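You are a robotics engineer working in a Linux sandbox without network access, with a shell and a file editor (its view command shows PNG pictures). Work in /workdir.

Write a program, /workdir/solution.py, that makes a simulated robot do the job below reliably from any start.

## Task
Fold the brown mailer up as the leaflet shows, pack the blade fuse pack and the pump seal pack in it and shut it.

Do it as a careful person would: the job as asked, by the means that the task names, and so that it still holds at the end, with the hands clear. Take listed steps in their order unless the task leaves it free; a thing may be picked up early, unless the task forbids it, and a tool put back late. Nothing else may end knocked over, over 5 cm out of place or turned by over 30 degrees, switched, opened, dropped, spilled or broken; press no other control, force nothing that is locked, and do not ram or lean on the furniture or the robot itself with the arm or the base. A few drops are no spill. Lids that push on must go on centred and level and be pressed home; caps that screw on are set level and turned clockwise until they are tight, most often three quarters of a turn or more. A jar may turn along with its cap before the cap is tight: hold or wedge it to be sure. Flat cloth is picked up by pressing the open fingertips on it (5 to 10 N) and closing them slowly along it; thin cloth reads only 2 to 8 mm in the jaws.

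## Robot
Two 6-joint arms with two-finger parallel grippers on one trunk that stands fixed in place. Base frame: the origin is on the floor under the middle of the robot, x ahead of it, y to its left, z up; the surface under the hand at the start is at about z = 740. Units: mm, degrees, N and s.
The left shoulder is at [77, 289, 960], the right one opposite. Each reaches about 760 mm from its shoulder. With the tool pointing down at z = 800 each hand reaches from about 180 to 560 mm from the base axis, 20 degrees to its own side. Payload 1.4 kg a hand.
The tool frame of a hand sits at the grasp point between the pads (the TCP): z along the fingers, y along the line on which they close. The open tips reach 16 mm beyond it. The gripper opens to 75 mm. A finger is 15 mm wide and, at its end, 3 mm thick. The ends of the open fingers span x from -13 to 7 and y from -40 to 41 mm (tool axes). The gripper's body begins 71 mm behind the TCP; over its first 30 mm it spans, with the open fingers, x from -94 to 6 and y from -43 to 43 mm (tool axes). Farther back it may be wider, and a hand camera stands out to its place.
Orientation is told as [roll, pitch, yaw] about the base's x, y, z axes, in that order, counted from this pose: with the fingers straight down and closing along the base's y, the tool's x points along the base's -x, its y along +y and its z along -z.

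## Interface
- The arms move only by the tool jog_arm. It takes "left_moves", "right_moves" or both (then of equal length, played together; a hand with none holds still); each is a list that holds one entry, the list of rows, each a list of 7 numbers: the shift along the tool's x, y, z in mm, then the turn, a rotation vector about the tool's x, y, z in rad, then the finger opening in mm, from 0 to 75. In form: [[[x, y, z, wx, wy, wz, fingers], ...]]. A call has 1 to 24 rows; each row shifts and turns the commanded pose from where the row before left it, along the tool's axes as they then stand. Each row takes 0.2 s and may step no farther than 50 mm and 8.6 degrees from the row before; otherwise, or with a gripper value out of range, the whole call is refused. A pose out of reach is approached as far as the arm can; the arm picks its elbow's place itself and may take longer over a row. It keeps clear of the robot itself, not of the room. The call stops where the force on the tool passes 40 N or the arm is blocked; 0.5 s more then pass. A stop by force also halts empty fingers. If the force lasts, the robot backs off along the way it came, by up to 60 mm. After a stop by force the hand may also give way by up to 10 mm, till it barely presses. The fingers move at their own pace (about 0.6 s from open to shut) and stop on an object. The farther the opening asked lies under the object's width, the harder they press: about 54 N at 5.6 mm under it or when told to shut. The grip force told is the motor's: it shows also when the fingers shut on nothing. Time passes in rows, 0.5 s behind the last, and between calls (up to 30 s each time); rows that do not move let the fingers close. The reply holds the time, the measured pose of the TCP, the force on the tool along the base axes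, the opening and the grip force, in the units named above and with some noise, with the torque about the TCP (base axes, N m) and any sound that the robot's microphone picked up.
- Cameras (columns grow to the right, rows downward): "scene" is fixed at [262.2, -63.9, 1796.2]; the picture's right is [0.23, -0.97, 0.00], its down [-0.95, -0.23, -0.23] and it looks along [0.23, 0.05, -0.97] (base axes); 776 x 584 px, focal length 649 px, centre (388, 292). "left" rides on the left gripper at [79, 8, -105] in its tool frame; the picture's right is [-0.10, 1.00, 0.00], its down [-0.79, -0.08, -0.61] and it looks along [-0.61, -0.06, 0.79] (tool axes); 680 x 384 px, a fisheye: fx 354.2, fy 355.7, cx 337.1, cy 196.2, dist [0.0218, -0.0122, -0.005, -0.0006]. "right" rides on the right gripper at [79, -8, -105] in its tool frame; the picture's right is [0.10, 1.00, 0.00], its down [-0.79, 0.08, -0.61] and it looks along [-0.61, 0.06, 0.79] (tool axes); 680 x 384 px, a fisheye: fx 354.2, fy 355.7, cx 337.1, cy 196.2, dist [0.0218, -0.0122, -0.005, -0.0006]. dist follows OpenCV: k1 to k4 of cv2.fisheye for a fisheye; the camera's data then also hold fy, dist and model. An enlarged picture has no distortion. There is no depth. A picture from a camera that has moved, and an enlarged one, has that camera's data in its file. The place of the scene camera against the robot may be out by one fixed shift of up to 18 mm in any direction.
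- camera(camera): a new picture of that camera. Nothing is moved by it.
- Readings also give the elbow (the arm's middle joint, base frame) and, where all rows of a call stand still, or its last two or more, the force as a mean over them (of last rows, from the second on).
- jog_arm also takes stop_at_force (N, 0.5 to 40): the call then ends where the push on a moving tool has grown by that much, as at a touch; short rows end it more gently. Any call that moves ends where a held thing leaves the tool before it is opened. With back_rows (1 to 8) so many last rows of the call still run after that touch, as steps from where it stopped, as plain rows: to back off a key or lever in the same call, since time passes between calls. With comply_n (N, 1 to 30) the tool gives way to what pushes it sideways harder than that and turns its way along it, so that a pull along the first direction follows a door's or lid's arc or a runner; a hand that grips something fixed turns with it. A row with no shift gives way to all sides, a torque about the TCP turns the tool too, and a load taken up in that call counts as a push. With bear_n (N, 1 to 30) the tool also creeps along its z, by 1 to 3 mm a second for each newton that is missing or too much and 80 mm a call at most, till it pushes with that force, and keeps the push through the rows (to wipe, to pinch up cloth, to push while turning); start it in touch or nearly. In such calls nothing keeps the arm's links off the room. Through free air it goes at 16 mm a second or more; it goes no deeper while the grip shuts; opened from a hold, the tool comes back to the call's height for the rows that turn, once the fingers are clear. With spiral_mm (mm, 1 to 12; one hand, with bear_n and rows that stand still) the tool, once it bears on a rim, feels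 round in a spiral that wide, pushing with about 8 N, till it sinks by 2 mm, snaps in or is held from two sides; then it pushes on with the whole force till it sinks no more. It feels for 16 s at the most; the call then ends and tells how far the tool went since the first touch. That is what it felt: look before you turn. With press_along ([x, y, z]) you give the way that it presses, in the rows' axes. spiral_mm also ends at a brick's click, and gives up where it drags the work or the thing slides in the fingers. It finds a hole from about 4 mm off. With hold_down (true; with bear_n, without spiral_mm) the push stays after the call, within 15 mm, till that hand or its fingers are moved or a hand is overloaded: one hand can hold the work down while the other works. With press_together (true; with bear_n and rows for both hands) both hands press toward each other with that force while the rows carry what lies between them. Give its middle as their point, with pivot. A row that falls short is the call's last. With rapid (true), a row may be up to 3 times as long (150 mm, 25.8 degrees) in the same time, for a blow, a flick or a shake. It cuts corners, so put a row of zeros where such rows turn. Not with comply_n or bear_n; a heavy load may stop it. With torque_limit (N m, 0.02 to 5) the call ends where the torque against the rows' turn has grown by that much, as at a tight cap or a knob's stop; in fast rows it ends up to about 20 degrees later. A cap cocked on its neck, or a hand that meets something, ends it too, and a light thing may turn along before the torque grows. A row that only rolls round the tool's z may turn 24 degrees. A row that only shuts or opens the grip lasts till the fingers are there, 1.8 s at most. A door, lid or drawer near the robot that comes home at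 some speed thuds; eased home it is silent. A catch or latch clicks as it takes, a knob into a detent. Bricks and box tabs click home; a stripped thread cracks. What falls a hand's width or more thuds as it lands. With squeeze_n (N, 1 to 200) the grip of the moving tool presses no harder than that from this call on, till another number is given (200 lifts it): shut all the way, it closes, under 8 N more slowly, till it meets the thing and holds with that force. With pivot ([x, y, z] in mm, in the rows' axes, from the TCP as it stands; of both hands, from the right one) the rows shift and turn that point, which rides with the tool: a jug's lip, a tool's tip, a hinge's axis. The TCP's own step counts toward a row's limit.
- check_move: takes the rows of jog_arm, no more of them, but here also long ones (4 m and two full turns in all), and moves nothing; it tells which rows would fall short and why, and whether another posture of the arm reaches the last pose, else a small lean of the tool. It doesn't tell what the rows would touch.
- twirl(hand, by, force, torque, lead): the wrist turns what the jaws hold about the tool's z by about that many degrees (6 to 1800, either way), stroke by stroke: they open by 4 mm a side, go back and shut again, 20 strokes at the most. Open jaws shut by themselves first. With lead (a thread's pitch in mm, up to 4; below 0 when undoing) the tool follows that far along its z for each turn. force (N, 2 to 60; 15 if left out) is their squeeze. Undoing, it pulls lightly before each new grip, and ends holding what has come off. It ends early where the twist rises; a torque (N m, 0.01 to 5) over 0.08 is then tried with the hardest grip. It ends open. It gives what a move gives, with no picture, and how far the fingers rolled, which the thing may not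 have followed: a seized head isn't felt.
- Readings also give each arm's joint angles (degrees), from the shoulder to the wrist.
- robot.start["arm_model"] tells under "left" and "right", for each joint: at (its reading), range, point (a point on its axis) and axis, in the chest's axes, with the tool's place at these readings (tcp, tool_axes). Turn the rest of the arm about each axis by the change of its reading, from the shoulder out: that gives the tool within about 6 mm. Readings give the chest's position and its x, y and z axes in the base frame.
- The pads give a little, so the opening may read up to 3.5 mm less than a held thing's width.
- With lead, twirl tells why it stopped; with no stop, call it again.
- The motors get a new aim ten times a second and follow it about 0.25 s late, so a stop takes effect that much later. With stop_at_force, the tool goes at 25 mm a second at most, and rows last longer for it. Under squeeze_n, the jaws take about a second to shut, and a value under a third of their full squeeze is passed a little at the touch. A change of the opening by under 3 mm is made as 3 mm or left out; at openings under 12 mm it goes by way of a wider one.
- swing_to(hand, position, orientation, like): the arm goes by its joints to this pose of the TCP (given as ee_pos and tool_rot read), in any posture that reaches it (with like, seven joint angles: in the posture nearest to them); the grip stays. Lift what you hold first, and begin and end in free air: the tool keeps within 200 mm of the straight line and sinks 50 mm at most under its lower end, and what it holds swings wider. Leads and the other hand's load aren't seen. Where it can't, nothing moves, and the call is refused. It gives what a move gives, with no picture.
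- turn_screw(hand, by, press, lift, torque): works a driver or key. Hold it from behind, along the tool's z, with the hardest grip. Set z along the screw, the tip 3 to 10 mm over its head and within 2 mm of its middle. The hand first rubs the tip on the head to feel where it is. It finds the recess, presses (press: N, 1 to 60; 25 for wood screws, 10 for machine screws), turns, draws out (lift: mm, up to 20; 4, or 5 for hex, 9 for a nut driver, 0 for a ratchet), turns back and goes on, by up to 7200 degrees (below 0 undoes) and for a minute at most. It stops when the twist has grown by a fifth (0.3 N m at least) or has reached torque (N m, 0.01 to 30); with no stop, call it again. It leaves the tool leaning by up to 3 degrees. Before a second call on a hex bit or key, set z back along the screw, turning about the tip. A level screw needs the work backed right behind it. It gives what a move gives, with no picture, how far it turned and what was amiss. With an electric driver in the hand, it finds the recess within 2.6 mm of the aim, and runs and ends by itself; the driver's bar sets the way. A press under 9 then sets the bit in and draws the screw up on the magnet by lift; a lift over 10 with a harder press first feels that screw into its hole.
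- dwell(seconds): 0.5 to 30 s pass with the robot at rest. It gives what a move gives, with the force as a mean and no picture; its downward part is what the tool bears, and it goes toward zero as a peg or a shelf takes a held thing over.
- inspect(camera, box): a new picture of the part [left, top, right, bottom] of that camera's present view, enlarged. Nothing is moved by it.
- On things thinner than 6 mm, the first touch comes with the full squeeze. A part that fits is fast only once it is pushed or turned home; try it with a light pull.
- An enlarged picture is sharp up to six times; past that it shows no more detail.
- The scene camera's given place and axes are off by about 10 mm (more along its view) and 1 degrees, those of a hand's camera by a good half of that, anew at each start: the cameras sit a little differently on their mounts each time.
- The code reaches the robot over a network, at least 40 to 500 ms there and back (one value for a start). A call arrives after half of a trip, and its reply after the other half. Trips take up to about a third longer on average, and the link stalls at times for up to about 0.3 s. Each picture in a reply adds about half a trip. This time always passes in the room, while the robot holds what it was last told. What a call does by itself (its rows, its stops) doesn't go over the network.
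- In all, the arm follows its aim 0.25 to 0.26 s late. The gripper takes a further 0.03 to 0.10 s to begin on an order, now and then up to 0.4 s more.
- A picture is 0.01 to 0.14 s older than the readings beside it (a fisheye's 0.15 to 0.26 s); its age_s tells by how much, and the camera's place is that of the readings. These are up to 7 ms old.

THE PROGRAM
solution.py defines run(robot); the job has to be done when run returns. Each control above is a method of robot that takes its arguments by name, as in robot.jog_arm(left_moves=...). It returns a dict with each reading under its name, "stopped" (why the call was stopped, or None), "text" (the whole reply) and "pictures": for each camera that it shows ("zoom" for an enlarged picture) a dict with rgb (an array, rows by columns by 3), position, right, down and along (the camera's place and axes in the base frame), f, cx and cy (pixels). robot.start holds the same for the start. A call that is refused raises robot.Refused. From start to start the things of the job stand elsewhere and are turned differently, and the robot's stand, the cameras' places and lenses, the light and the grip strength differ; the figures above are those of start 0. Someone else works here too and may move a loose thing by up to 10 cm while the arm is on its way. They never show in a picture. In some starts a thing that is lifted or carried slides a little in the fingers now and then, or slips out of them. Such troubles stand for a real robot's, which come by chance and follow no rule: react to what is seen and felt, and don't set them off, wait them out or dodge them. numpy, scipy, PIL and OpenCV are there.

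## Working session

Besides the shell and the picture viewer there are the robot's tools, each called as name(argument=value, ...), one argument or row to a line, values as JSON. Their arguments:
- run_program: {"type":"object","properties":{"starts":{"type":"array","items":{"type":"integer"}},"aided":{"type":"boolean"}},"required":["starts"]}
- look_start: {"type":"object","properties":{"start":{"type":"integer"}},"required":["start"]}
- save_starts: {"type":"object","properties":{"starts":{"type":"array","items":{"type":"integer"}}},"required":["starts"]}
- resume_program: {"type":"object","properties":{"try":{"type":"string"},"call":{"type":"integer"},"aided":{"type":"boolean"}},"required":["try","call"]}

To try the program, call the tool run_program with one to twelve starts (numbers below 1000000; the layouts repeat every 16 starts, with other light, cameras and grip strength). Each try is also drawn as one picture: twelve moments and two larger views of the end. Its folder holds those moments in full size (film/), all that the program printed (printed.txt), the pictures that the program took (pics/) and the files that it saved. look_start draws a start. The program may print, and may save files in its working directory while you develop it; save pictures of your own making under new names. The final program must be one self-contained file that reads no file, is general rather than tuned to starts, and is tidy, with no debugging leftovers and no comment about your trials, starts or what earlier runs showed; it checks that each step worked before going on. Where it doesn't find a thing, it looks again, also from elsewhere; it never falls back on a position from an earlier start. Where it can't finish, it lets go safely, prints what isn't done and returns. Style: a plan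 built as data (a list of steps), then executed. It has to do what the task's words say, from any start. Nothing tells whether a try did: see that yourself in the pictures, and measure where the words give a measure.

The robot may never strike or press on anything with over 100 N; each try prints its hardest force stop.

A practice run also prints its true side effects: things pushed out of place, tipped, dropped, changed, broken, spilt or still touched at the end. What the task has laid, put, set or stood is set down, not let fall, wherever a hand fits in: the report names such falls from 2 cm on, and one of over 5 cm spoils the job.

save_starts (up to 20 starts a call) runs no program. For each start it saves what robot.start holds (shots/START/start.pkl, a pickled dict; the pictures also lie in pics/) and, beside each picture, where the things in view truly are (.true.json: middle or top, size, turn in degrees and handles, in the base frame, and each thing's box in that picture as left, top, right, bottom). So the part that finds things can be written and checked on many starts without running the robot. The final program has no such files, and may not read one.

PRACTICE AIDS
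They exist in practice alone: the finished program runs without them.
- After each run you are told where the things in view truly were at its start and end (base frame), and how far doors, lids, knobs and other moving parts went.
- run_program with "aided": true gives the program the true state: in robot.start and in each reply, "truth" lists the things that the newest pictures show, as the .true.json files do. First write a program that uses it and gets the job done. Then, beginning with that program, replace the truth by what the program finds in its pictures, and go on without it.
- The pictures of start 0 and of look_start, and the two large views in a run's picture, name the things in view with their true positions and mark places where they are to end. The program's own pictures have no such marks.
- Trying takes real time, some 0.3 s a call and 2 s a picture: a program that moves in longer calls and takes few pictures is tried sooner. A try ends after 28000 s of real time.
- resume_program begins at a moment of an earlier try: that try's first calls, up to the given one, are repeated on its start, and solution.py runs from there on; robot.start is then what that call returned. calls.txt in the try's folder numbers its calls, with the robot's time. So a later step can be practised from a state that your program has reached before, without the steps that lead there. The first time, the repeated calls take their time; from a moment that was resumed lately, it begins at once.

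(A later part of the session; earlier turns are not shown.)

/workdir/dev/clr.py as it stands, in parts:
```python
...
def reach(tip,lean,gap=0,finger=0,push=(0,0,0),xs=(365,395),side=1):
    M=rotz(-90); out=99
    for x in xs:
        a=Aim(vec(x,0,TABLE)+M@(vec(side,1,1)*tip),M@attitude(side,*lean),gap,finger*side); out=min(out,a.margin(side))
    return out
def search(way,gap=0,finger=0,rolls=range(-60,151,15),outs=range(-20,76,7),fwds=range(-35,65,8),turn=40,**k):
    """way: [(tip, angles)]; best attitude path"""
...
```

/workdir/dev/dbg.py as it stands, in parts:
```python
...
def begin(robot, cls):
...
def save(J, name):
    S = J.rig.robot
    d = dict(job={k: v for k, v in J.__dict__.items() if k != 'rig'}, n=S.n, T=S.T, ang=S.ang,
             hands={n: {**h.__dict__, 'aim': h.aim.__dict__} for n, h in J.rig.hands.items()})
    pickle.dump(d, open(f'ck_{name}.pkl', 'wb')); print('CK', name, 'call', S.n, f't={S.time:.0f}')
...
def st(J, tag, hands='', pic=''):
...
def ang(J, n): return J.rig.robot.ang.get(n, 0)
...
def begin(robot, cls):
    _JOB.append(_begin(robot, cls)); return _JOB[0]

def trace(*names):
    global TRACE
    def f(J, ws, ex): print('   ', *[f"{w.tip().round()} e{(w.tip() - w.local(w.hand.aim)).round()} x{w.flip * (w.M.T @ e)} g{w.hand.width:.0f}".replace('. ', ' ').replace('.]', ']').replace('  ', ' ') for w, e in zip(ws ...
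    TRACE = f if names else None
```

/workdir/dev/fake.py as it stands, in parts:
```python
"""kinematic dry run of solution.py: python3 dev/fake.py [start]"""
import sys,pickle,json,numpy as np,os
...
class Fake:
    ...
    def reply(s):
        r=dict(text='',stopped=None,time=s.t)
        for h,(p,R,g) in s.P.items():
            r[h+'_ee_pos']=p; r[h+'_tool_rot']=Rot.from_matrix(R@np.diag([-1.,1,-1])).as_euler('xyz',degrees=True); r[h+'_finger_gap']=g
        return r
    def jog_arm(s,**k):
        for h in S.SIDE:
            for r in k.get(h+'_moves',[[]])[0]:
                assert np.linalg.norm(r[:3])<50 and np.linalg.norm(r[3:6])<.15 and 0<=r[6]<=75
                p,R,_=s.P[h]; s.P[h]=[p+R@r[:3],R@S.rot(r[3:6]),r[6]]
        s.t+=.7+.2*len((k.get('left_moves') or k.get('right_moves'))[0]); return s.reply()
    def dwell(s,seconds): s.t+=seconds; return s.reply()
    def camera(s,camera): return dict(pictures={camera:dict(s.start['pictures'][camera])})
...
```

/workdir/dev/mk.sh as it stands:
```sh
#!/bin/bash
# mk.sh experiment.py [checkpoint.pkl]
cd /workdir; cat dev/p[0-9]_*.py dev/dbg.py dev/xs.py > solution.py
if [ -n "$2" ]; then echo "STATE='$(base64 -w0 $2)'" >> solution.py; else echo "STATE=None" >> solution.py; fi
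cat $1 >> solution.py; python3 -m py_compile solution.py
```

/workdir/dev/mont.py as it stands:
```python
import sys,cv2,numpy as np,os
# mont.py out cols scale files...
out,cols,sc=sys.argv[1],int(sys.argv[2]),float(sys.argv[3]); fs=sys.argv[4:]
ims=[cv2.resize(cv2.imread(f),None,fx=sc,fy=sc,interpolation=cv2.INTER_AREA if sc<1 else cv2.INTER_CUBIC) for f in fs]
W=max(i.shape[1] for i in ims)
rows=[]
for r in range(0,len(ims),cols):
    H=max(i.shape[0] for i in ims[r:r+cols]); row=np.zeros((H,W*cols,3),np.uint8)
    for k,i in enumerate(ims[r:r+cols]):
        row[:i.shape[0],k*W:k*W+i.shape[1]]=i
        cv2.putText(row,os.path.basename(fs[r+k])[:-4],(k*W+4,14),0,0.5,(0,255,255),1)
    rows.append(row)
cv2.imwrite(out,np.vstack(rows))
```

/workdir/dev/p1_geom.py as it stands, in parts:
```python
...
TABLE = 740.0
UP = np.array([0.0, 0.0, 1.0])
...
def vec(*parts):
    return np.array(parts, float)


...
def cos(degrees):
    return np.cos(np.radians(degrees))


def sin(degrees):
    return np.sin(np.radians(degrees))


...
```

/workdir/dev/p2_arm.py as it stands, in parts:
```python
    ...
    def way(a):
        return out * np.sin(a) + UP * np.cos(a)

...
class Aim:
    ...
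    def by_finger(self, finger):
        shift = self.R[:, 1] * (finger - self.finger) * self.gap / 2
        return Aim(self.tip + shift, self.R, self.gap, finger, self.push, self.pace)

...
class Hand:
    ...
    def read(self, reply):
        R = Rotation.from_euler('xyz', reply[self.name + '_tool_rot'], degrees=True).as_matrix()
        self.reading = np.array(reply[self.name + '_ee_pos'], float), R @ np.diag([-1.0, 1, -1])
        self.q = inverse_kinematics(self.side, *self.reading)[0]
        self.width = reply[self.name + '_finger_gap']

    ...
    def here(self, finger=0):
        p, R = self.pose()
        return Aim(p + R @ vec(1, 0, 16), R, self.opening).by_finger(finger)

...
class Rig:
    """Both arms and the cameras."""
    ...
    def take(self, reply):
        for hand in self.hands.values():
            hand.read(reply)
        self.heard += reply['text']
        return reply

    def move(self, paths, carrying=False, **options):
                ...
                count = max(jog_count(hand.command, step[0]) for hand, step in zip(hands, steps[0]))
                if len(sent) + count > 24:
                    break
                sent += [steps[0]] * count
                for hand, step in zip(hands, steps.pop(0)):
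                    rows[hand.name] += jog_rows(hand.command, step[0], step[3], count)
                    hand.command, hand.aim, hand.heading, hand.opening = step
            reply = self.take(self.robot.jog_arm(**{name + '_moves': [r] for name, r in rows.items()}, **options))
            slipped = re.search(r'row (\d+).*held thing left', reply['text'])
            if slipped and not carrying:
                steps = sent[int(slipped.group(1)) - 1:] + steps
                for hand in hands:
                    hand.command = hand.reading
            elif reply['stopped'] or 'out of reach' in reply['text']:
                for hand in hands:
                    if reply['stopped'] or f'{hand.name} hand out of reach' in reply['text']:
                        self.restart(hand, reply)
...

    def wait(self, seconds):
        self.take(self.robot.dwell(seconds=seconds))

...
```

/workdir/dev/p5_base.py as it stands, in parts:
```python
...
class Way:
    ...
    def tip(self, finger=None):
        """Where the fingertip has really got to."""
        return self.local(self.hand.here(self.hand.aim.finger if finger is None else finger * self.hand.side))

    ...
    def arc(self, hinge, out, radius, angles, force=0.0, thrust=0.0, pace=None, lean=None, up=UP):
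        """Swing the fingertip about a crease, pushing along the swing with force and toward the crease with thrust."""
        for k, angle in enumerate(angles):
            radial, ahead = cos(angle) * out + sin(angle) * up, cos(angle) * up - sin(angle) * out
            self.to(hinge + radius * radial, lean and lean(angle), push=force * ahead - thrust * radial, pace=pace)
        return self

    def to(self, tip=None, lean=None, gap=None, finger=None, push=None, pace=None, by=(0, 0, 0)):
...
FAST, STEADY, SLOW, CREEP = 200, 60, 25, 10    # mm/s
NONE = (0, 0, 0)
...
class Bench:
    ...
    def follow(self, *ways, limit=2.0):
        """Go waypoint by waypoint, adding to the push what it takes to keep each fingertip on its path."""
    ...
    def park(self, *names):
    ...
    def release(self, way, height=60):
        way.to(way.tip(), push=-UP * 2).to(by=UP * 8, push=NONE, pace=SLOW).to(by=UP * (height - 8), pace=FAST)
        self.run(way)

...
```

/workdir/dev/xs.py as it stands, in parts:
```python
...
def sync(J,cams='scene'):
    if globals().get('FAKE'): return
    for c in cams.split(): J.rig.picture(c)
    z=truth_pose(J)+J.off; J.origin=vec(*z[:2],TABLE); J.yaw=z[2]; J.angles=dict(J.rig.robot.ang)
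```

View /workdir/runs/051_start14/film.png

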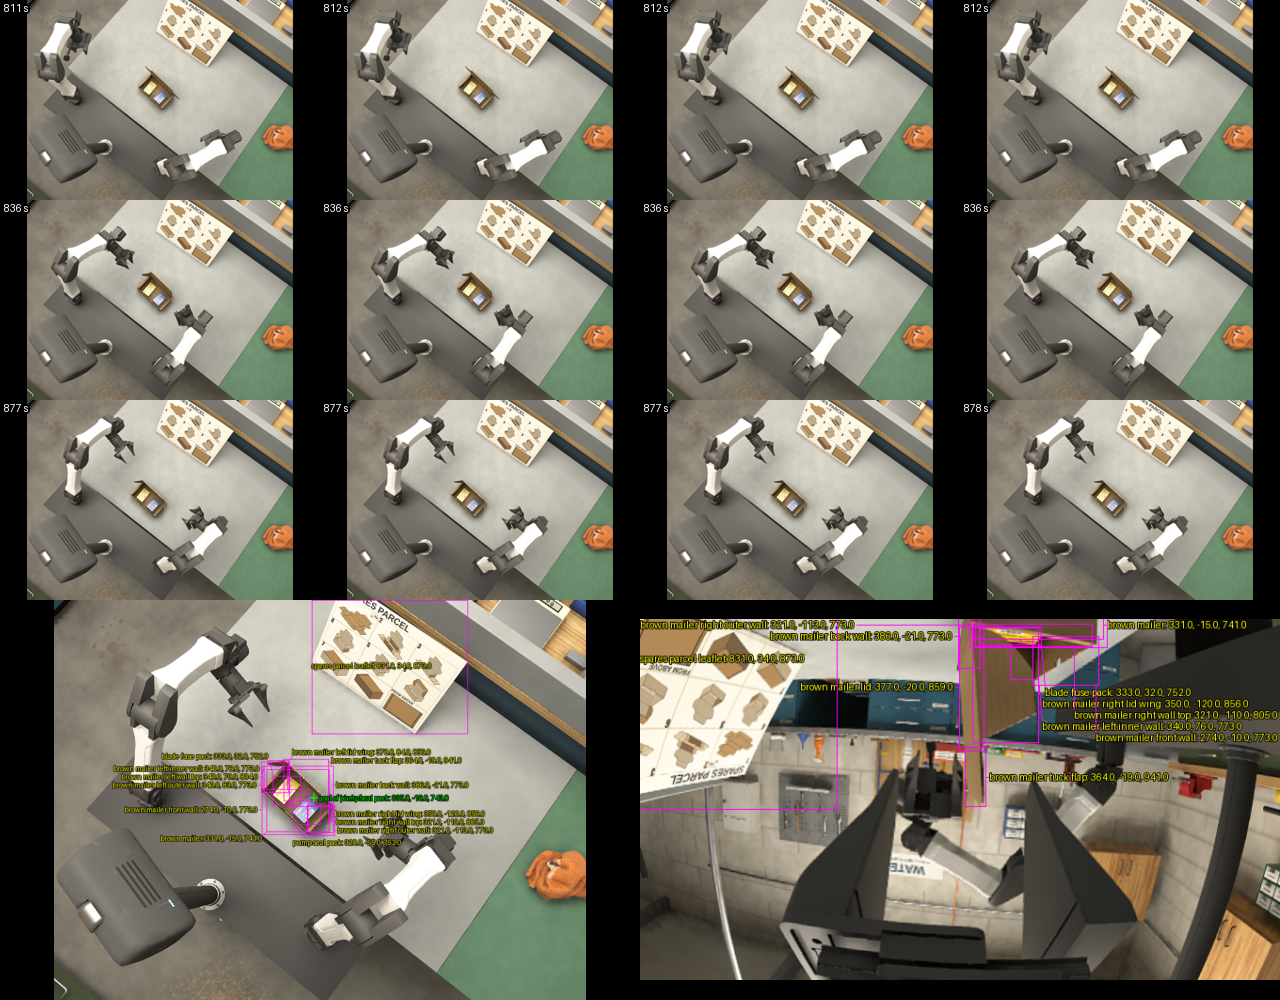

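```bash
cd /workdir; ls runs/051_start14/pics | grep png; python3 dev/mont.py /tmp/m.png 2 1 runs/051_start14/pics/*right.png
```

```text
438_scene.png
439_scene.png
442_right.png
445_right.png
446_left.png
449_right.png
450_left.png
451_scene.png
452_scene.png
454_right.png
462_right.png
464_right.png
465_left.png
469_right.png
470_left.png
471_scene.png
472_scene.png
```

```bash
cd /workdir; grep -h '>>' runs/04[4-9]_*/printed.txt runs/05*/printed.txt | cut -c1-220 | sort | uniq | head -20; grep -n -A12 'CK W' runs/048_start14/printed.txt | cut -c1-230
```

```text
  >>#290 heard: click, click
  >>#303 right hand out of reach, approached as far as the arm can: row 4 (row 4: the arm would meet the robot's body; short by 14.0 mm and 2.0 degrees)
  >>#345 stopped in row 7 (left hand): the held thing left the tool; the commanded pose is now the measured one
  >>#352 heard: click, click
  >>#370 stopped in row 4 (left hand): the held thing left the tool; the commanded pose is now the measured one
  >>#394 stopped in row 15 (left hand): the arm was blocked (arm near the other arm); the commanded pose is now the measured one
  >>#405 stopped in row 2 (right hand): the force on the tool passed its limit at 147 N (the readings are from after the stop); the commanded pose is now the measured one
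  >>#417 left hand out of reach, approached as far as the arm can: row 14 (row 14: joint 4, 6 at its end (1 is at the shoulder); short by 5.0 mm and 0.0 degrees)
16:CK W call 359 t=760
17-{'centre': [353.0, 301.0, 749.0], 'size': [80.0, 48.0, 18.0], 'yaw': 80.0}
18-[10, 30]
19-#365 grip |  | M 379 -19 -97 | l[313.5 -68.4   3.9] e[0.4 1.4 0.9] f[-0.3 -0.5  1.2] g48
20-#368 over |  | M 389 -38 -100 | l[36.6  0.3 37.3] e[ 0.6 -5.7 -2.7] f[-0.1  1.2 -0.6] g47
21-#370 down |  | M 389 -32 -103 | l[34.8  6.2  8.6] e[-1.2 -1.8  2.6] f[-0.1  1.  -2.1] g47
22-#372 left |  | M 388 -27 -105 | l[ 29.9  -9.2 114.6] e[-6.1  7.8  8.6] f[ 0.3 -0.2 -1.9] g59
23-{'centre': [346.0, -446.0, 749.0], 'size': [70.0, 52.0, 19.0], 'yaw': -57.0}
24-[-38, 22]
25-#379 grip |  | M 388 -27 -105 | r[430.1  19.6   2.6] e[ 2.2 -5.8 -0.4] f[-0.7  0.3  1.8] g52
26-#382 over | F=90 lid=7 | M 400 -16 -98 | r[43.6  0.3 27. ] e[  7.6  -5.7 -13. ] f[ 0.6 -1.4  7.1] g51
27-#384 down |  | M 400 -17 -98 | r[38.   7.   5.2] e[ 2.  -1.  -0.8] f[-0.1  0.   0.6] g51
28-#386 left |  | M 397 -22 -97 | r[ 31.  -13.1 102.8] e[-5.   3.9 -3.2] f[ 1.4 -1.4  3.6] g63
```

```bash
cd /workdir; python3 - <<'E'
s=open('dev/p2_arm.py').read()
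old=s[s.index("            slipped = re.search"):s.index("    def wait(")]
new='''            slipped = re.search(r'row (\\d+).*held thing left', reply['text'])
            if reply['stopped'] or 'out of reach' in reply['text']:
                for hand in hands:
                    if reply['stopped'] or f'{hand.name} hand out of reach' in reply['text']:
                        self.restart(hand, reply)
                if carrying or not slipped:
                    return False
                steps = sent[int(slipped.group(1)) - 1:] + steps
        return True

    def restart(self, hand, reply):
        """Make the commanded pose known again, after a move that did not run as commanded."""
        hand.command = hand.reading
        try:
            self.take(self.robot.swing_to(hand=hand.name, position=reply[hand.name + '_ee_pos'],
                                          orientation=reply[hand.name + '_tool_rot'],
                                          like=reply[hand.name + '_joint angles']))
        except self.robot.Refused:
            pass
        hand.aim = hand.here()

'''
open('dev/p2_arm.py','w').write(s.replace(old,new))
s=open('dev/fake.py').read()
s=s.replace("    def dwell(s","    def swing_to(s,**k): return s.reply()\n    def dwell(s").replace("r[h+'_finger_gap']=g","r[h+'_finger_gap']=g; r[h+'_joint angles']=[0]*7")
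open('dev/fake.py','w').write(s)
E
cat > dev/x12.py <<'E'
def resync(J):
    r=J.rig.take(J.rig.robot.dwell(seconds=.5))
    for h in J.rig.hands.values(): J.rig.restart(h,r)
def hold(J,name,goal=None):
    H=J.way(name); spot=vec(52,-56.5,47)
    J.run(H.to((170,-70,130),(90,50,0),40,0,NONE,FAST).to(spot+(8,0,40)).to(spot,pace=STEADY).to().to())
    J.run(H.to(gap=0).to().to().to().to(),squeeze_n=40)
    if goal is not None:
        J.origin,J.yaw=goal; H=J.way(name); J.run(H.to(spot,(90,50,0),pace=STEADY).to().to())
    J.run(H.to(H.tip(),push=-UP*11)); st(J,'hold',name,name)
def unhold(J,name):
    H=J.way(name); J.run(H.to(H.tip(),push=NONE).to(gap=36).to().to().to(by=(8,0,40),pace=STEADY).to((170,-70,130),pace=FAST),squeeze_n=200)
def wing(J,name,top=160,hold=20):
    W=J.way(name); lean=lambda a:(90-a,45*cos(a),45*sin(a)); v0=56.5-68*sin(ang(J,'lid')+ang(J,'back')-90)
    at=lambda a:vec(86.8+38*cos(a),v0-38*sin(a),131)
    J.run(W.to((215,30,200),lean(0),44,0,NONE,FAST).to(at(0)+(45,0,45)).to(at(0),pace=STEADY).to().to()); st(J,'around',name,name)
    J.run(W.to(gap=0).to().to().to().to(),squeeze_n=40)
    for a in np.linspace(0,104,8)[1:]: W.to(at(a),lean(a),pace=STEADY)
    J.run(W); st(J,'rolled',name,name); J.rig.wait(3)
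    J.run(W.to(at(70),lean(70)).to(gap=36).to().to().to(at(70)+(18,-40,45)).to((185,-10,175),(75,50,10),pace=FAST),squeeze_n=200); sync(J,name+' scene'); st(J,'free',name)
    W=J.way(name); lean=(90,62,0); v0=56.5-60*sin(ang(J,'lid')+ang(J,'back')-90)
    at=lambda a:vec(86.8+38*cos(a)+1.4*sin(a),v0-38*sin(a)+1.4*cos(a),122)
    J.run(W.to((175,v0-30,140),lean,75,1,NONE,FAST).to(at(55)+(28,0,3),pace=STEADY)); st(J,'before',name,name)
    for a,f,g in ((58,.5,75),(72,1.8,75),(85,2.6,68),(100,2.8,56),(115,2.8,46),(130,2.6,36),(142,2.2,28)):
        W.to(at(a),gap=g,push=f*vec(-sin(a),-cos(a)*(1 if a<110 else .5),0),pace=40)
    trace(f'{name} wing','lid'); J.follow(W); trace(); st(J,'pushed',name,name)
    g=38*sin(top)+2.7
    J.run(W.to(finger=-1).to((W.tip(-1)[0]-3,v0+1.4,122),gap=g,push=(-.7,0,0),pace=SLOW).to().to(),squeeze_n=15); st(J,'shut',name,name); J.rig.wait(hold)
    J.run(W.to(by=(0,6,0),gap=44,push=NONE).to(by=(22,0,5),gap=62,pace=STEADY).to(by=(70,0,25)).to((200,0,170),pace=FAST),squeeze_n=200); st(J,'free','',name+' scene')
def run(robot):
    J=begin(robot,Bench); resync(J); sync(J); hold(J,'right',(vec(365,0,TABLE),-90)); sync(J); wing(J,'left'); unhold(J,'right'); sync(J); hold(J,'left'); sync(J); wing(J,'right'); sync(J); save(J,'G')
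E
dev/mk.sh dev/x12.py runs/048_start14/ck_P.pkl; python3 dev/fake.py 14 | grep -E '!!|Error|Trace'
```

```text
(no output)
```

resume_program(
  try="048_start14",
  call=388,
  aided=true,
)

```text
start 14: the program ran to its end; ended at 962 s after 70 calls; force stops 0; side effects: spares box front is still touched; picture: runs/052_start14/film.png
truly, at the start (base frame, mm): brown mailer middle [311.0, -129.0, 741.0], turned -95.0 degrees; blade fuse pack middle [353.0, 301.0, 749.0], turned 80.0 degrees; brown mailer inside top [315.0, -129.0, 743.0], turned -95.0 degrees; pump seal pack middle [346.0, -446.0, 749.0], turned -57.0 degrees; brown mailer right wall top middle [297.0, -293.0, 741.0], turned to 0.0 degrees (shut 90.0, open 0.0); brown mailer right outer wall middle [300.0, -258.0, 741.0], turned to -0.0 degrees (shut 90.0, open 0.0); brown mailer right inner wall middle [295.0, -327.0, 741.0], turned to 0.0 degrees (shut 90.0, open 0.0); brown mailer right front ear middle [215.0, -241.0, 741.0], turned to -0.0 degrees (shut 90.0, open 0.0); brown mailer right back ear middle [387.0, -255.0, 741.0], turned to 0.0 degrees (shut 90.0, open 0.0); brown mailer front wall middle [224.0, -121.0, 741.0], turned to 0.0 degrees (shut 90.0, open 0.0); brown mailer back wall middle [399.0, -136.0, 741.0], turned to -0.0 degrees (shut 90.0, open 0.0); brown mailer right lid wing middle [476.0, -253.0, 741.0], turned to 0.0 degrees (shut 90.0, open 0.0); brown mailer lid middle [485.0, -143.0, 741.0], turned to -0.0 degrees (shut 90.0, open 0.0); brown mailer left front ear middle [235.0, -2.0, 741.0], turned to -0.0 degrees (shut 90.0, open 0.0); brown mailer left outer wall middle [322.0, 1.0, 741.0], turned to -0.0 degrees (shut 90.0,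 open 0.0); brown mailer left back ear middle [407.0, -16.0, 741.0], turned to 0.0 degrees (shut 90.0, open 0.0)
truly, at the end (base frame, mm): brown mailer middle [380.0, 4.0, 741.0], turned -89.0 degrees; blade fuse pack middle [373.0, 51.0, 752.0], turned 6.0 degrees; brown mailer inside top [384.0, 4.0, 743.0], turned -89.0 degrees; pump seal pack middle [372.0, -37.0, 752.0], turned 1.0 degrees; brown mailer left front ear middle [347.0, 99.0, 772.0], turned to 89.5 degrees (shut 90.0, open 0.0); brown mailer left wall top middle [378.0, 99.0, 804.0], turned to 93.7 degrees (shut 90.0, open 0.0); brown mailer front wall middle [323.0, 3.0, 773.0], turned to 90.0 degrees (shut 90.0, open 0.0); brown mailer left inner wall middle [378.0, 95.0, 773.0], turned to 85.6 degrees (shut 90.0, open 0.0); brown mailer left outer wall middle [378.0, 103.0, 773.0], turned to 89.6 degrees (shut 90.0, open 0.0); brown mailer left lid wing middle [407.0, 89.0, 858.0], turned to 95.7 degrees (shut 90.0, open 0.0); brown mailer back wall middle [436.0, 5.0, 773.0], turned to 90.1 degrees (shut 90.0, open 0.0); brown mailer lid middle [432.0, 5.0, 859.0], turned to 4.6 degrees (shut 90.0, open 0.0); brown mailer right lid wing middle [410.0, -82.0, 858.0], turned to 90.3 degrees (shut 90.0, open 0.0); brown mailer right inner wall middle [381.0, -87.0, 774.0], turned to 89.6 degrees (shut 90.0, open 0.0); brown mailer right wall top middle [381.0, -91.0, 805.0], turned to 89.8 degrees (shut 90.0, open 0.0); brown mailer right outer wall middle [381.0, -94.0, 773.0], turned to 89.6 degrees (shut 90.0, open 0.0)
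truly, parts that move: brown mailer right wall top turns from 90 (shut) to 0 (open) degrees: 0 at the start, 0 to 89.9 on the way, 89.8 at the end; brown mailer right outer wall turns from 90 (shut) to 0 (open) degrees: -0 at the start, -0 to 89.6 on the way, 89.6 at the end; brown mailer right inner wall turns from 90 (shut) to 0 (open) degrees: 0 at the start, 0 to 89.6 on the way, 89.6 at the end; brown mailer right front ear turns from 90 (shut) to 0 (open) degrees: -0 at the start, -0 to 89.5 on the way, 89.5 at the end; brown mailer right back ear turns from 90 (shut) to 0 (open) degrees: 0 at the start, 0 to 0 on the way, 0 at the end; brown mailer front wall turns from 90 (shut) to 0 (open) degrees: 0 at the start, 0 to 90.4 on the way, 90 at the end; brown mailer back wall turns from 90 (shut) to 0 (open) degrees: -0 at the start, -0 to 90.6 on the way, 90.1 at the end; brown mailer right lid wing turns from 90 (shut) to 0 (open) degrees: 0 at the start, 0 to 162.2 on the way, 90.3 at the end
#398 hold | F=90 B=90 lid=7 eBL=90 oL=90 tL=94 iL=86 oR=90 tR=90 | M 382 2 -90 | r[ 52.8 -50.9  46.1] e[ 1.8 -0.2 -2.4] f[ -1.4   0.6 -11.7] g3
#402 around | eFR=90 iR=90 | M 382 2 -90 | l[123.8  48.2 129.9] e[-1.  -0.3 -1.1] f[ 0.6 -0.2  0.8] g44
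#405 rolled | lid=2 eFL=90 wL=103 | M 380 2 -89 | l[ 78.9  16.9 131.1] e[1.3 5.3 0.1] f[-0.3 -2.5  2.6] g2
#409 free | lid=6 wL=58 | M 379 3 -89 | l[186.7   3.1 172.2] e[ 2.5  6.5 -2.8] f[ 0.3 -0.9  1.8] g36
#411 before |  | M 379 3 -89 | l[138.5  19.2 124.4] e[ 0.8 -1.2 -0.6] f[0.4 0.  1. ] g75
    [108 17 122] e[-0 -2 0] x[ 0  0.2 -0 ] g75 | 67 6
    [ 98 11 123] e[-2 -4 1] x[ 0.2 0.5 -0.1] g75 | 83 6
    [ 89 12 124] e[-3 -1 2] x[ 0.5 0.6 -0.3] g68 | 95 6
    [ 81 14 123] e[-1 1 1] x[ 0.6 0.5 -0.4] g56 | 108 6
    [ 72 17 122] e[-0 2 0] x[ 0.6 0.4 -0.4] g46 | 121 5
    [ 64 20 120] e[ 1 -0 -2] x[ 0.5 0.4 -0.2] g36 | 130 3
    [ 60 31 120] e[ 3 4 -2] x[ 0.3 -0 -0 ] g28 | 145 5
#419 pushed | wL=145 | M 380 3 -89 | l[ 60.4  30.5 120.3] e[ 2.7  4.3 -1.7] f[-1.9  0.7 -0.8] g28
#421 shut | wL=162 | M 380 3 -89 | l[ 59.1  53.7 120.6] e[ 1.4  1.5 -1.4] f[-1.  -0.3 -0.2] g14
#425 free | wL=96 | M 380 3 -89 |
#431 hold |  | M 381 3 -89 | l[ 53.  -56.   47.6] e[ 2.4 -1.4 -2.2] f[ -0.3   0.2 -10. ] g3
#434 around |  | M 381 3 -89 | r[124.   50.1 130.1] e[-0.8 -0.6 -0.9] f[0.3 0.  0.3] g44
#437 rolled | lid=1 wR=103 | M 380 3 -89 | r[ 77.3  18.8 130.3] e[-0.3  5.  -0.7] f[ 0.2 -2.5  2. ] g2
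#441 free | lid=6 wR=58 | M 379 3 -90 | r[188.3  -2.4 171.7] e[ 3.1  2.8 -3.3] f[-0.8 -0.4 -0.2] g36
#443 before |  | M 379 3 -90 | r[137.8  16.4 123.2] e[ 0.  -3.6 -1.8] f[0.5 0.1 0.7] g75
    [107 17 123] e[-1 -2 1] x[ 0.1 0.2 -0.1] g75 | 69 6
    [ 98 11 123] e[-2 -4 1] x[ 0.3 0.5 -0.2] g75 | 84 6
    [ 89 12 124] e[-3 -1 2] x[ 0.5 0.6 -0.4] g68 | 95 6
    [ 80 14 123] e[-2 1 1] x[ 0.7 0.5 -0.5] g56 | 108 6
    [ 72 17 122] e[-0 2 -0] x[ 0.8 0.4 -0.5] g46 | 120 5
    [ 65 21 121] e[ 2 0 -1] x[ 0.6 0.3 -0.4] g36 | 128 4
    [ 61 29 121] e[ 3 4 -1] x[ 0.3 0 -0.2] g28 | 144 5
#451 pushed | wR=144 | M 380 4 -89 | r[ 60.7  29.5 120.5] e[ 3.   3.6 -1.5] f[-1.8  0.6 -0.9] g28
#453 shut | wR=162 | M 380 4 -89 | r[ 59.4  54.3 121.3] e[ 1.3  2.5 -0.7] f[-0.5 -0.7  0.5] g14
#457 free | wR=90 | M 380 4 -89 |
CK G call 458 t=960
```

```bash
cd /workdir
python3 - <<'E'
s=open('/workdir/dev/x12.py').read()
s=s[:s.index('def wing(')]
s+='''def lid_points(lam,tau,lt=36,ll=34,u=15):
    C=vec(u,56.5-109.6*sin(lam),64.4+109.6*cos(lam)); th=lam+tau
    return C+lt*vec(0,-sin(th),cos(th))+1.35*vec(0,cos(th),sin(th)), C+ll*vec(0,sin(lam),-cos(lam))+1.35*vec(0,cos(lam),sin(lam))
def tuck(J,name,top=82,hold=20):
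    W=J.way(name); u=28; lam=ang(J,'lid')+ang(J,'back')-90; c=vec(u,56.5-110*sin(lam),174)
    J.run(W.to((150,10,270),(90,35,0,0),60,0,NONE,FAST).to(c+(20,-5,75),(90,30,0,0)).to(c+(0,-1,14),pace=STEADY).to().to())
    J.run(W.to(gap=0).to().to().to().to(),squeeze_n=20); st(J,'gripped',name,name)
    for t in np.linspace(0,top,8)[1:]:
        k=min(1,t/50); d=vec(u,c[1]*(1-k)+74*k,173); W.to(d+14*vec(0,-sin(t),cos(t)),(90,30,0,t),pace=40)
    J.run(W); st(J,'rolled',name,name); c=d
    J.run(W.to(finger=-1).to(gap=30).to().to(),squeeze_n=200); st(J,'opened',name,name)
    at=lambda t:c+36*vec(0,-sin(t),cos(t))+1.4*vec(0,cos(t),sin(t))
    J.run(W.to(at(78),(90,30,0,70),pace=SLOW)); st(J,'slid',name,name)
    trace('tuck','lid')
    for t in (90,100,110): W.to(at(t),push=(0,1,-4.2))
    J.follow(W); trace(); J.rig.wait(hold); st(J,'pushed',name,name)
    J.run(W.to(at(90),push=(0,0,-1)).to(at(55),(90,30,0,55),push=NONE).to(by=(0,-55,38),pace=STEADY).to(by=(40,0,30),pace=FAST)); st(J,'free',name,name+' scene')
def close(J,name):
    W=J.way(name); lam=ang(J,'lid')+ang(J,'back')-90; t0=ang(J,'tuck'); A=lid_points(lam,t0,32)[0]
    J.run(W.to(A+(20,-10,45),(90,25,0,12),70,1,NONE,FAST).to(A+(0,0,4),pace=STEADY))
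    for l in np.linspace(lam+5,50,5): W.to(lid_points(l,t0+5,34)[0],(90,25,0,12-14*l/50),push=(0,0,-2),pace=40)
    trace('lid','tuck','left wing','right wing'); J.follow(W); st(J,'50',name,name)
    for l,t in ((52,t0+4),(53,85),(54,97),(55,109),(60,110),(64,110),(68,108)):
        A,B=lid_points(l,t); W.to((A+B)/2,(90,25,0,np.degrees(np.arctan2(B[2]-A[2],B[1]-A[1]))),np.linalg.norm(A-B),0,(0,0,-2.2),SLOW)
    J.follow(W); st(J,'68',name,name)
    J.run(W.to(finger=-1).to(lean=(90,25,0,15),gap=47,push=(0,0,-3)).to(lean=(90,25,0,-3),gap=58).to(gap=75)); st(J,'opened',name,name)
    for l in (75,82,88,91): W.to(lid_points(l,90)[1],push=(0,0,-4.5))
    J.follow(W); trace(); st(J,'shut',name,name)
    J.run(W.to(push=(0,0,-12))); st(J,'pressed',name,name); J.rig.wait(10); J.release(W); st(J,'free',name,name); J.park(name); J.rig.wait(20); st(J,'end','','scene')
def run(robot):
    J=begin(robot,Bench); sync(J); tuck(J,'right'); unhold(J,'left'); J.run(J.way('left').to((230,-30,140),(90,60,0))); sync(J); save(J,'T'); close(J,'right')
'''
open('/workdir/dev/x13.py','w').write(s)
E
dev/mk.sh dev/x13.py runs/052_start14/ck_G.pkl; python3 dev/fake.py 14 | grep -E '!!|Error|Trace'
```

```text
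  !! close:843 right ik 0  wp0 q=[ 32.7  53.6  55.8  87.7  50.  -55.6]
```

resume_program(
  try="052_start14",
  call=458,
  aided=true,
)

```text
start 14: the program ran to its end; ended at 1081 s after 51 calls; force stops 0; side effects: none; picture: runs/053_start14/film.png
truly, at the start (base frame, mm): brown mailer middle [311.0, -129.0, 741.0], turned -95.0 degrees; blade fuse pack middle [353.0, 301.0, 749.0], turned 80.0 degrees; brown mailer inside top [315.0, -129.0, 743.0], turned -95.0 degrees; pump seal pack middle [346.0, -446.0, 749.0], turned -57.0 degrees; brown mailer right wall top middle [297.0, -293.0, 741.0], turned to 0.0 degrees (shut 90.0, open 0.0); brown mailer right outer wall middle [300.0, -258.0, 741.0], turned to -0.0 degrees (shut 90.0, open 0.0); brown mailer right inner wall middle [295.0, -327.0, 741.0], turned to 0.0 degrees (shut 90.0, open 0.0); brown mailer right front ear middle [215.0, -241.0, 741.0], turned to -0.0 degrees (shut 90.0, open 0.0); brown mailer right back ear middle [387.0, -255.0, 741.0], turned to 0.0 degrees (shut 90.0, open 0.0); brown mailer front wall middle [224.0, -121.0, 741.0], turned to 0.0 degrees (shut 90.0, open 0.0); brown mailer back wall middle [399.0, -136.0, 741.0], turned to -0.0 degrees (shut 90.0, open 0.0); brown mailer right lid wing middle [476.0, -253.0, 741.0], turned to 0.0 degrees (shut 90.0, open 0.0); brown mailer lid middle [485.0, -143.0, 741.0], turned to -0.0 degrees (shut 90.0, open 0.0); brown mailer left front ear middle [235.0, -2.0, 741.0], turned to -0.0 degrees (shut 90.0, open 0.0); brown mailer left outer wall middle [322.0, 1.0, 741.0], turned to -0.0 degrees (shut 90.0, open 0.0); brown mailer left back ear middle [407.0, -16.0, 741.0], turned to 0.0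 degrees (shut 90.0, open 0.0)
truly, at the end (base frame, mm): brown mailer middle [400.0, 6.0, 741.0], turned -89.0 degrees; blade fuse pack middle [393.0, 55.0, 752.0], turned 5.0 degrees; pump seal pack middle [392.0, -37.0, 752.0], turned 1.0 degrees; brown mailer left wall top middle [399.0, 101.0, 804.0], turned to 93.7 degrees (shut 90.0, open 0.0); brown mailer left lid wing middle [395.0, 90.0, 817.0], turned to 95.7 degrees (shut 90.0, open 0.0); brown mailer left outer wall middle [399.0, 104.0, 773.0], turned to 89.6 degrees (shut 90.0, open 0.0); brown mailer left inner wall middle [399.0, 97.0, 773.0], turned to 85.6 degrees (shut 90.0, open 0.0); brown mailer tuck flap middle [337.0, 5.0, 867.0], turned to 32.6 degrees (shut 90.0, open 0.0); brown mailer lid middle [410.0, 6.0, 836.0], turned to 54.4 degrees (shut 90.0, open 0.0); brown mailer front wall middle [344.0, 5.0, 773.0], turned to 91.0 degrees (shut 90.0, open 0.0); brown mailer back wall middle [456.0, 7.0, 773.0], turned to 91.2 degrees (shut 90.0, open 0.0); brown mailer right lid wing middle [398.0, -81.0, 816.0], turned to 90.3 degrees (shut 90.0, open 0.0); brown mailer right wall top middle [402.0, -90.0, 805.0], turned to 89.8 degrees (shut 90.0, open 0.0); brown mailer right outer wall middle [402.0, -93.0, 773.0], turned to 89.6 degrees (shut 90.0, open 0.0)
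truly, parts that move: brown mailer right wall top turns from 90 (shut) to 0 (open) degrees: 0 at the start, 0 to 89.9 on the way, 89.8 at the end; brown mailer right outer wall turns from 90 (shut) to 0 (open) degrees: -0 at the start, -0 to 89.6 on the way, 89.6 at the end; brown mailer right inner wall turns from 90 (shut) to 0 (open) degrees: 0 at the start, 0 to 0 on the way, 0 at the end; brown mailer right front ear turns from 90 (shut) to 0 (open) degrees: -0 at the start, -0 to 89.5 on the way, 89.5 at the end; brown mailer right back ear turns from 90 (shut) to 0 (open) degrees: 0 at the start, 0 to 89.5 on the way, 89.5 at the end; brown mailer front wall turns from 90 (shut) to 0 (open) degrees: 0 at the start, 0 to 91.2 on the way, 91 at the end; brown mailer back wall turns from 90 (shut) to 0 (open) degrees: -0 at the start, -0 to 91.2 on the way, 91.2 at the end; brown mailer right lid wing turns from 90 (shut) to 0 (open) degrees: 0 at the start, 0 to 162.2 on the way, 90.3 at the end
#462 gripped | F=90 B=90 lid=5 eBL=90 wL=96 oL=90 tL=94 iL=86 wR=90 oR=90 tR=90 | M 380 4 -89 | r[ 27.5  46.6 188.9] e[-0.5  0.1  0.9] f[-0.2  0.1 -0. ] g38
#464 rolled | B=87 lid=1 tk=84 eFL=90 eBR=90 | M 380 5 -89 | r[ 30.7  59.2 173.1] e[ 2.7 -0.9 -1.9] f[-1.4  2.3  0. ] g2
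#466 opened | tk=68 | M 381 5 -89 | r[ 29.7  63.1 191.1] e[ 1.7  2.9 16.2] f[-1.1  0.8 -2. ] g30
#468 slid | B=90 lid=8 tk=46 | M 381 5 -89 | r[ 25.5  41.5 193.4] e[-2.5  2.4 11.6] f[-0.6  1.2 -1.8] g30
    [ 27 37 172] e[-1 -1 -2] x[0.1 0.1 0.2] g30 | 61 10
    [ 27 39 172] e[-1 0 4] x[ 0.2 0 -0.2] g30 | 61 9
    [ 26 44 171] e[-2 4 9] x[ 0.3 -0.4 -1 ] g30 | 62 8
#473 pushed | tk=62 | M 381 5 -89 | r[ 26.2  44.9 171.4] e[-1.8  5.2  9.4] f[ 1.  -2.  -4.5] g30
#476 free | tk=42 eFR=90 | M 381 5 -89 | r[ 68.4  -8.8 269.6] e[0.4 0.8 6.8] f[-0.6  0.9 -0.9] g30
CK T call 479 t=1012
    [ 16  5 188] e[ 1 2 -2] x[-0.1 -0.2 0.1] g70 | 14 48 96 90
    [ 16 -10 179] e[ 1 6 -0] x[-0.2 -0.7 0.2] g70 | 22 53 96 90
    [ 16 -32 165] e[ 1 2 -1] x[-0.3 -0.8 0.2] g70 | 32 53 96 90
    [ 16 -52 149] e[ 1 -3 -1] x[-0.4 -0.6 0.4] g70 | 42 53 96 90
    [ 15 -62 131] e[-0 -1 -1] x[-0.4 -0.5 0.5] g70 | 50 52 96 90
#486 50 | lid=50 tk=52 | M 381 5 -89 | r[ 15.  -62.4 130.8] e[-0.  -1.  -1.1] f[-0.  -0.4 -0.1] g70
    [ 15 -30 120] e[0 4 0] x[-0 -0.4 -0 ] g65 | 51 53 96 90
    [ 18 -44 104] e[ 3 -14 -4] x[-0.3 0.9 0.3] g53 | 64 51 96 90
    [ 16 -34 101] e[ 1 -7 -3] x[-0.4 1.6 0.6] g48 | 67 54 96 90
    [ 14 -26 102] e[-1 -1 1] x[-0.4 1.7 0.5] g43 | 68 54 96 90
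    [ 14 -26 95] e[-1 1 1] x[-0.3 1.6 0.4] g43 | 72 53 96 90
    [ 14 -28 87] e[-1 1 -1] x[-0.2 1.5 0.5] g43 | 76 53 96 90
    [ 14 -31 80] e[-1 0 -2] x[-0.1 1.5 0.6] g43 | 79 52 96 90
#494 68 | lid=79 | M 408 11 -86 | r[ 14.4 -30.9  80.2] e[-0.6  0.1 -1.6] f[ 0.3  0.7 -0.3] g43
#496 opened | lid=75 tk=42 | M 406 9 -88 | r[16.3 -6.1 90.9] e[ 1.3  7.  -3.1] f[-0.  -1.5 -1.1] g75
    [ 18 -14 79] e[ 3 2 -6] x[-0.3 -0.2 0.5] g75 | 82 42 96 90
    [ 18 -16 73] e[ 3 2 -3] x[-0.6 -0.4 0.9] g75 | 86 42 96 90
    [ 18 -16 72] e[3 3 3] x[-0.8 -0.7 0.6] g74 | 87 35 96 90
    [ 18 -16 71] e[3 3 7] x[-1.1 -0.9 -0 ] g74 | 87 32 96 90
#501 shut | lid=87 tk=32 | M 401 6 -89 | r[ 18. -16.  71.] e[3.  3.2 6.6] f[-3.1  0.5 -8.7] g74
#503 pressed | tk=28 | M 401 6 -89 | r[ 19.6 -17.6  68.7] e[4.6 1.5 4.3] f[ -2.    1.1 -15.7] g74
#506 free | lid=54 tk=33 | M 400 6 -89 | r[ 15.3 -10.5 134.3] e[-4.7  7.2  6.4] f[ 0.1 -0.3 -1.6] g74
#509 end |  | M 400 6 -89 |
```

```bash
cd /workdir; python3 - <<'E'
s=open('dev/p2_arm.py').read()
s=s.replace('''    def wait(self''','''    def grip(self, name, opening, squeeze=200):
        """Move the fingers alone; the width at which they come to rest."""
        hand = self.hands[name]
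        hand.aim = hand.aim.by_finger(0)
        hand.opening = hand.aim.gap = float(opening)
        for _ in range(3):
            before = hand.width
            self.take(self.robot.jog_arm(**{name + '_moves': [[[0.0] * 6 + [hand.opening]] * 2]}, squeeze_n=squeeze))
            if abs(hand.width - before) < 1 or abs(hand.width - opening) < 3.5:
                break
        return hand.width

    def wait(self''')
open('dev/p2_arm.py','w').write(s)
s=open('dev/x13.py').read()
old=s[s.index('def tuck('):s.index('def close(')]
new='''def tuck(J,name,top=142,hold=20):
    W=J.way(name); u=28; lam=ang(J,'lid')+ang(J,'back')-90; at=lambda l,t,side=1:lid_points(l,t,33,u=u)[0]-(1-side)*1.35*vec(0,cos(l+t),sin(l+t))
    J.run(W.to((150,10,280),(90,35,0,8),60,0,NONE,FAST).to(at(lam,0,0)+(20,-8,55),(90,30,0,lam)).to(at(lam,0,0),pace=STEADY).to().to())
    J.rig.grip(name,0,30); st(J,'gripped',name,name)
    for t in np.linspace(0,80,8)[1:]: l=lam+(2-lam)*t/80; W.to(at(l,t,0),(90,30,0,l+t),pace=40)
    J.run(W); st(J,'rolled',name,name)
    J.run(W.to(finger=-1).to(at(2,82),gap=8,push=(0,1,-3)).to(gap=24,push=(0,1.2,-4.5)).to(gap=36),squeeze_n=200); st(J,'opened',name,name)
    trace('tuck','lid','back')
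    for l,t in ((2,94),(2,106),(-2,118),(-7,130),(-12,top)):
        th=l+t; T=max(0,(33+110*cos(t))/(110*sin(t)))
        W.to(at(l,t),(90,30,0,74),push=-4.6*vec(0,cos(th),sin(th))-4.6*T*vec(0,-sin(th),cos(th)),pace=40)
    J.follow(W.to()); trace(); J.rig.wait(hold); st(J,'pushed',name,name)
    J.run(W.to(at(-6,120),push=(0,1,-2.5)).to(at(0,98),push=(0,0,-1.5)).to(at(0,75)+UP*8,gap=44,push=NONE).to(by=(15,-50,15),pace=STEADY).to(by=(50,-5,35),pace=FAST)); st(J,'free',name,name+' scene')
'''
open('dev/x13.py','w').write(s.replace(old,new).replace("((52,t0+4),(53,85),(54,97)","((52,t0+4),(53,t0+12),(54,100)"))
E
dev/mk.sh dev/x13.py runs/052_start14/ck_G.pkl; python3 dev/fake.py 14 | grep -E '!!|Error|Trace'
```

```text
  !! tuck:840 right ik -0  wp3 q=[ 55.6  31.3 154.4 -88.1 114.9 -82.8]
  !! close:854 right ik 0  wp0 q=[ 32.7  53.6  55.8  87.7  50.  -55.6]
```

```bash
cd /workdir; cat > /tmp/c2.py <<'E'
exec(open('/workdir/dev/clr.py').read())
for x in (365,400,430):
  for o in (0,15,30,45):
    print(x,o,[ (ov,round(reach((28,52-33*sin(ov),174+33*cos(ov)),(90,o,0,ov),0,0,xs=(x,)))) for ov in (0,8,70,76,82,88)], [round(reach((28,40,260),(90,o,0,ov),0,0,xs=(x,))) for ov in (5,15,25)])
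E
python3 /tmp/c2.py
```

```text
365 0 [(0, -16), (8, 7), (70, 26), (76, 19), (82, 12), (88, 9)] [-19, 3, 19]
365 15 [(0, 11), (8, 24), (70, 28), (76, 20), (82, 12), (88, -1)] [7, 22, 35]
365 30 [(0, 27), (8, 39), (70, 24), (76, 19), (82, 5), (88, -10)] [23, 36, 49]
365 45 [(0, 39), (8, 43), (70, 17), (76, 12), (82, -2), (88, -16)] [38, 47, 52]
400 0 [(0, -18), (8, -4), (70, 27), (76, 20), (82, 20), (88, 11)] [-20, -6, 11]
400 15 [(0, -2), (8, 14), (70, 28), (76, 20), (82, 17), (88, 1)] [-3, 13, 31]
400 30 [(0, 16), (8, 32), (70, 27), (76, 21), (82, 8), (88, -6)] [14, 31, 48]
400 45 [(0, 33), (8, 41), (70, 23), (76, 15), (82, 2), (88, -11)] [32, 45, 50]
430 0 [(0, -29), (8, -14), (70, 31), (76, 30), (82, 30), (88, 13)] [-30, -14, 3]
430 15 [(0, -13), (8, 3), (70, 30), (76, 29), (82, 19), (88, 4)] [-14, 4, 22]
430 30 [(0, 4), (8, 20), (70, 32), (76, 24), (82, 11), (88, -2)] [3, 21, 39]
430 45 [(0, 20), (8, 36), (70, 29), (76, 18), (82, 6), (88, -6)] [20, 37, 48]
```

```bash
cd /workdir; sed -i 's/np.linspace(0,80,8)\[1:\]: l=lam+(2-lam)\*t\/80; W.to(at(l,t,0),(90,30,0,l+t),pace=40)/np.linspace(0,76,8)[1:]: l=lam+(2-lam)*t\/76; W.to(at(l,t,0),(90,30-t\/8,0,l+t),pace=40)/; s/to(at(2,82),gap=8/to(at(2,79),gap=8/; s/(90,30,0,74),push/(90,22,0,72),push/; s/((2,94),(2,106)/((2,92),(2,106)/' dev/x13.py; dev/mk.sh dev/x13.py runs/052_start14/ck_G.pkl; python3 dev/fake.py 14 | grep -E '!!|Error|Trace'
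```

```text
  !! tuck:839 hands 8  wp6 R body L finger
  !! tuck:840 hands 1  wp3 R finger L finger
  !! tuck:845 hands 6  wp0 R finger L finger
  !! tuck:845 hands 6  wp0 R finger L finger
  !! tuck:845 hands 7  wp0 R body L finger
  !! tuck:845 hands 11  wp0 R body L body
  !! tuck:845 hands 7  wp0 R body L finger
  !! tuck:845 hands 7  wp0 R body L finger
  !! tuck:846 hands 4  wp1 R finger L finger
  !! close:854 right ik 0  wp0 q=[ 32.7  53.6  55.8  87.7  50.  -55.6]
```

```bash
cd /workdir; sed -i 's/W=J.way(name); u=28;/W=J.way(name); u=52;/' dev/x13.py; dev/mk.sh dev/x13.py runs/052_start14/ck_G.pkl; python3 dev/fake.py 14 | grep -E '!!|Error|Trace'
```

```text
  !! close:854 right ik 0  wp0 q=[ 32.7  53.6  55.8  87.7  50.  -55.6]
```

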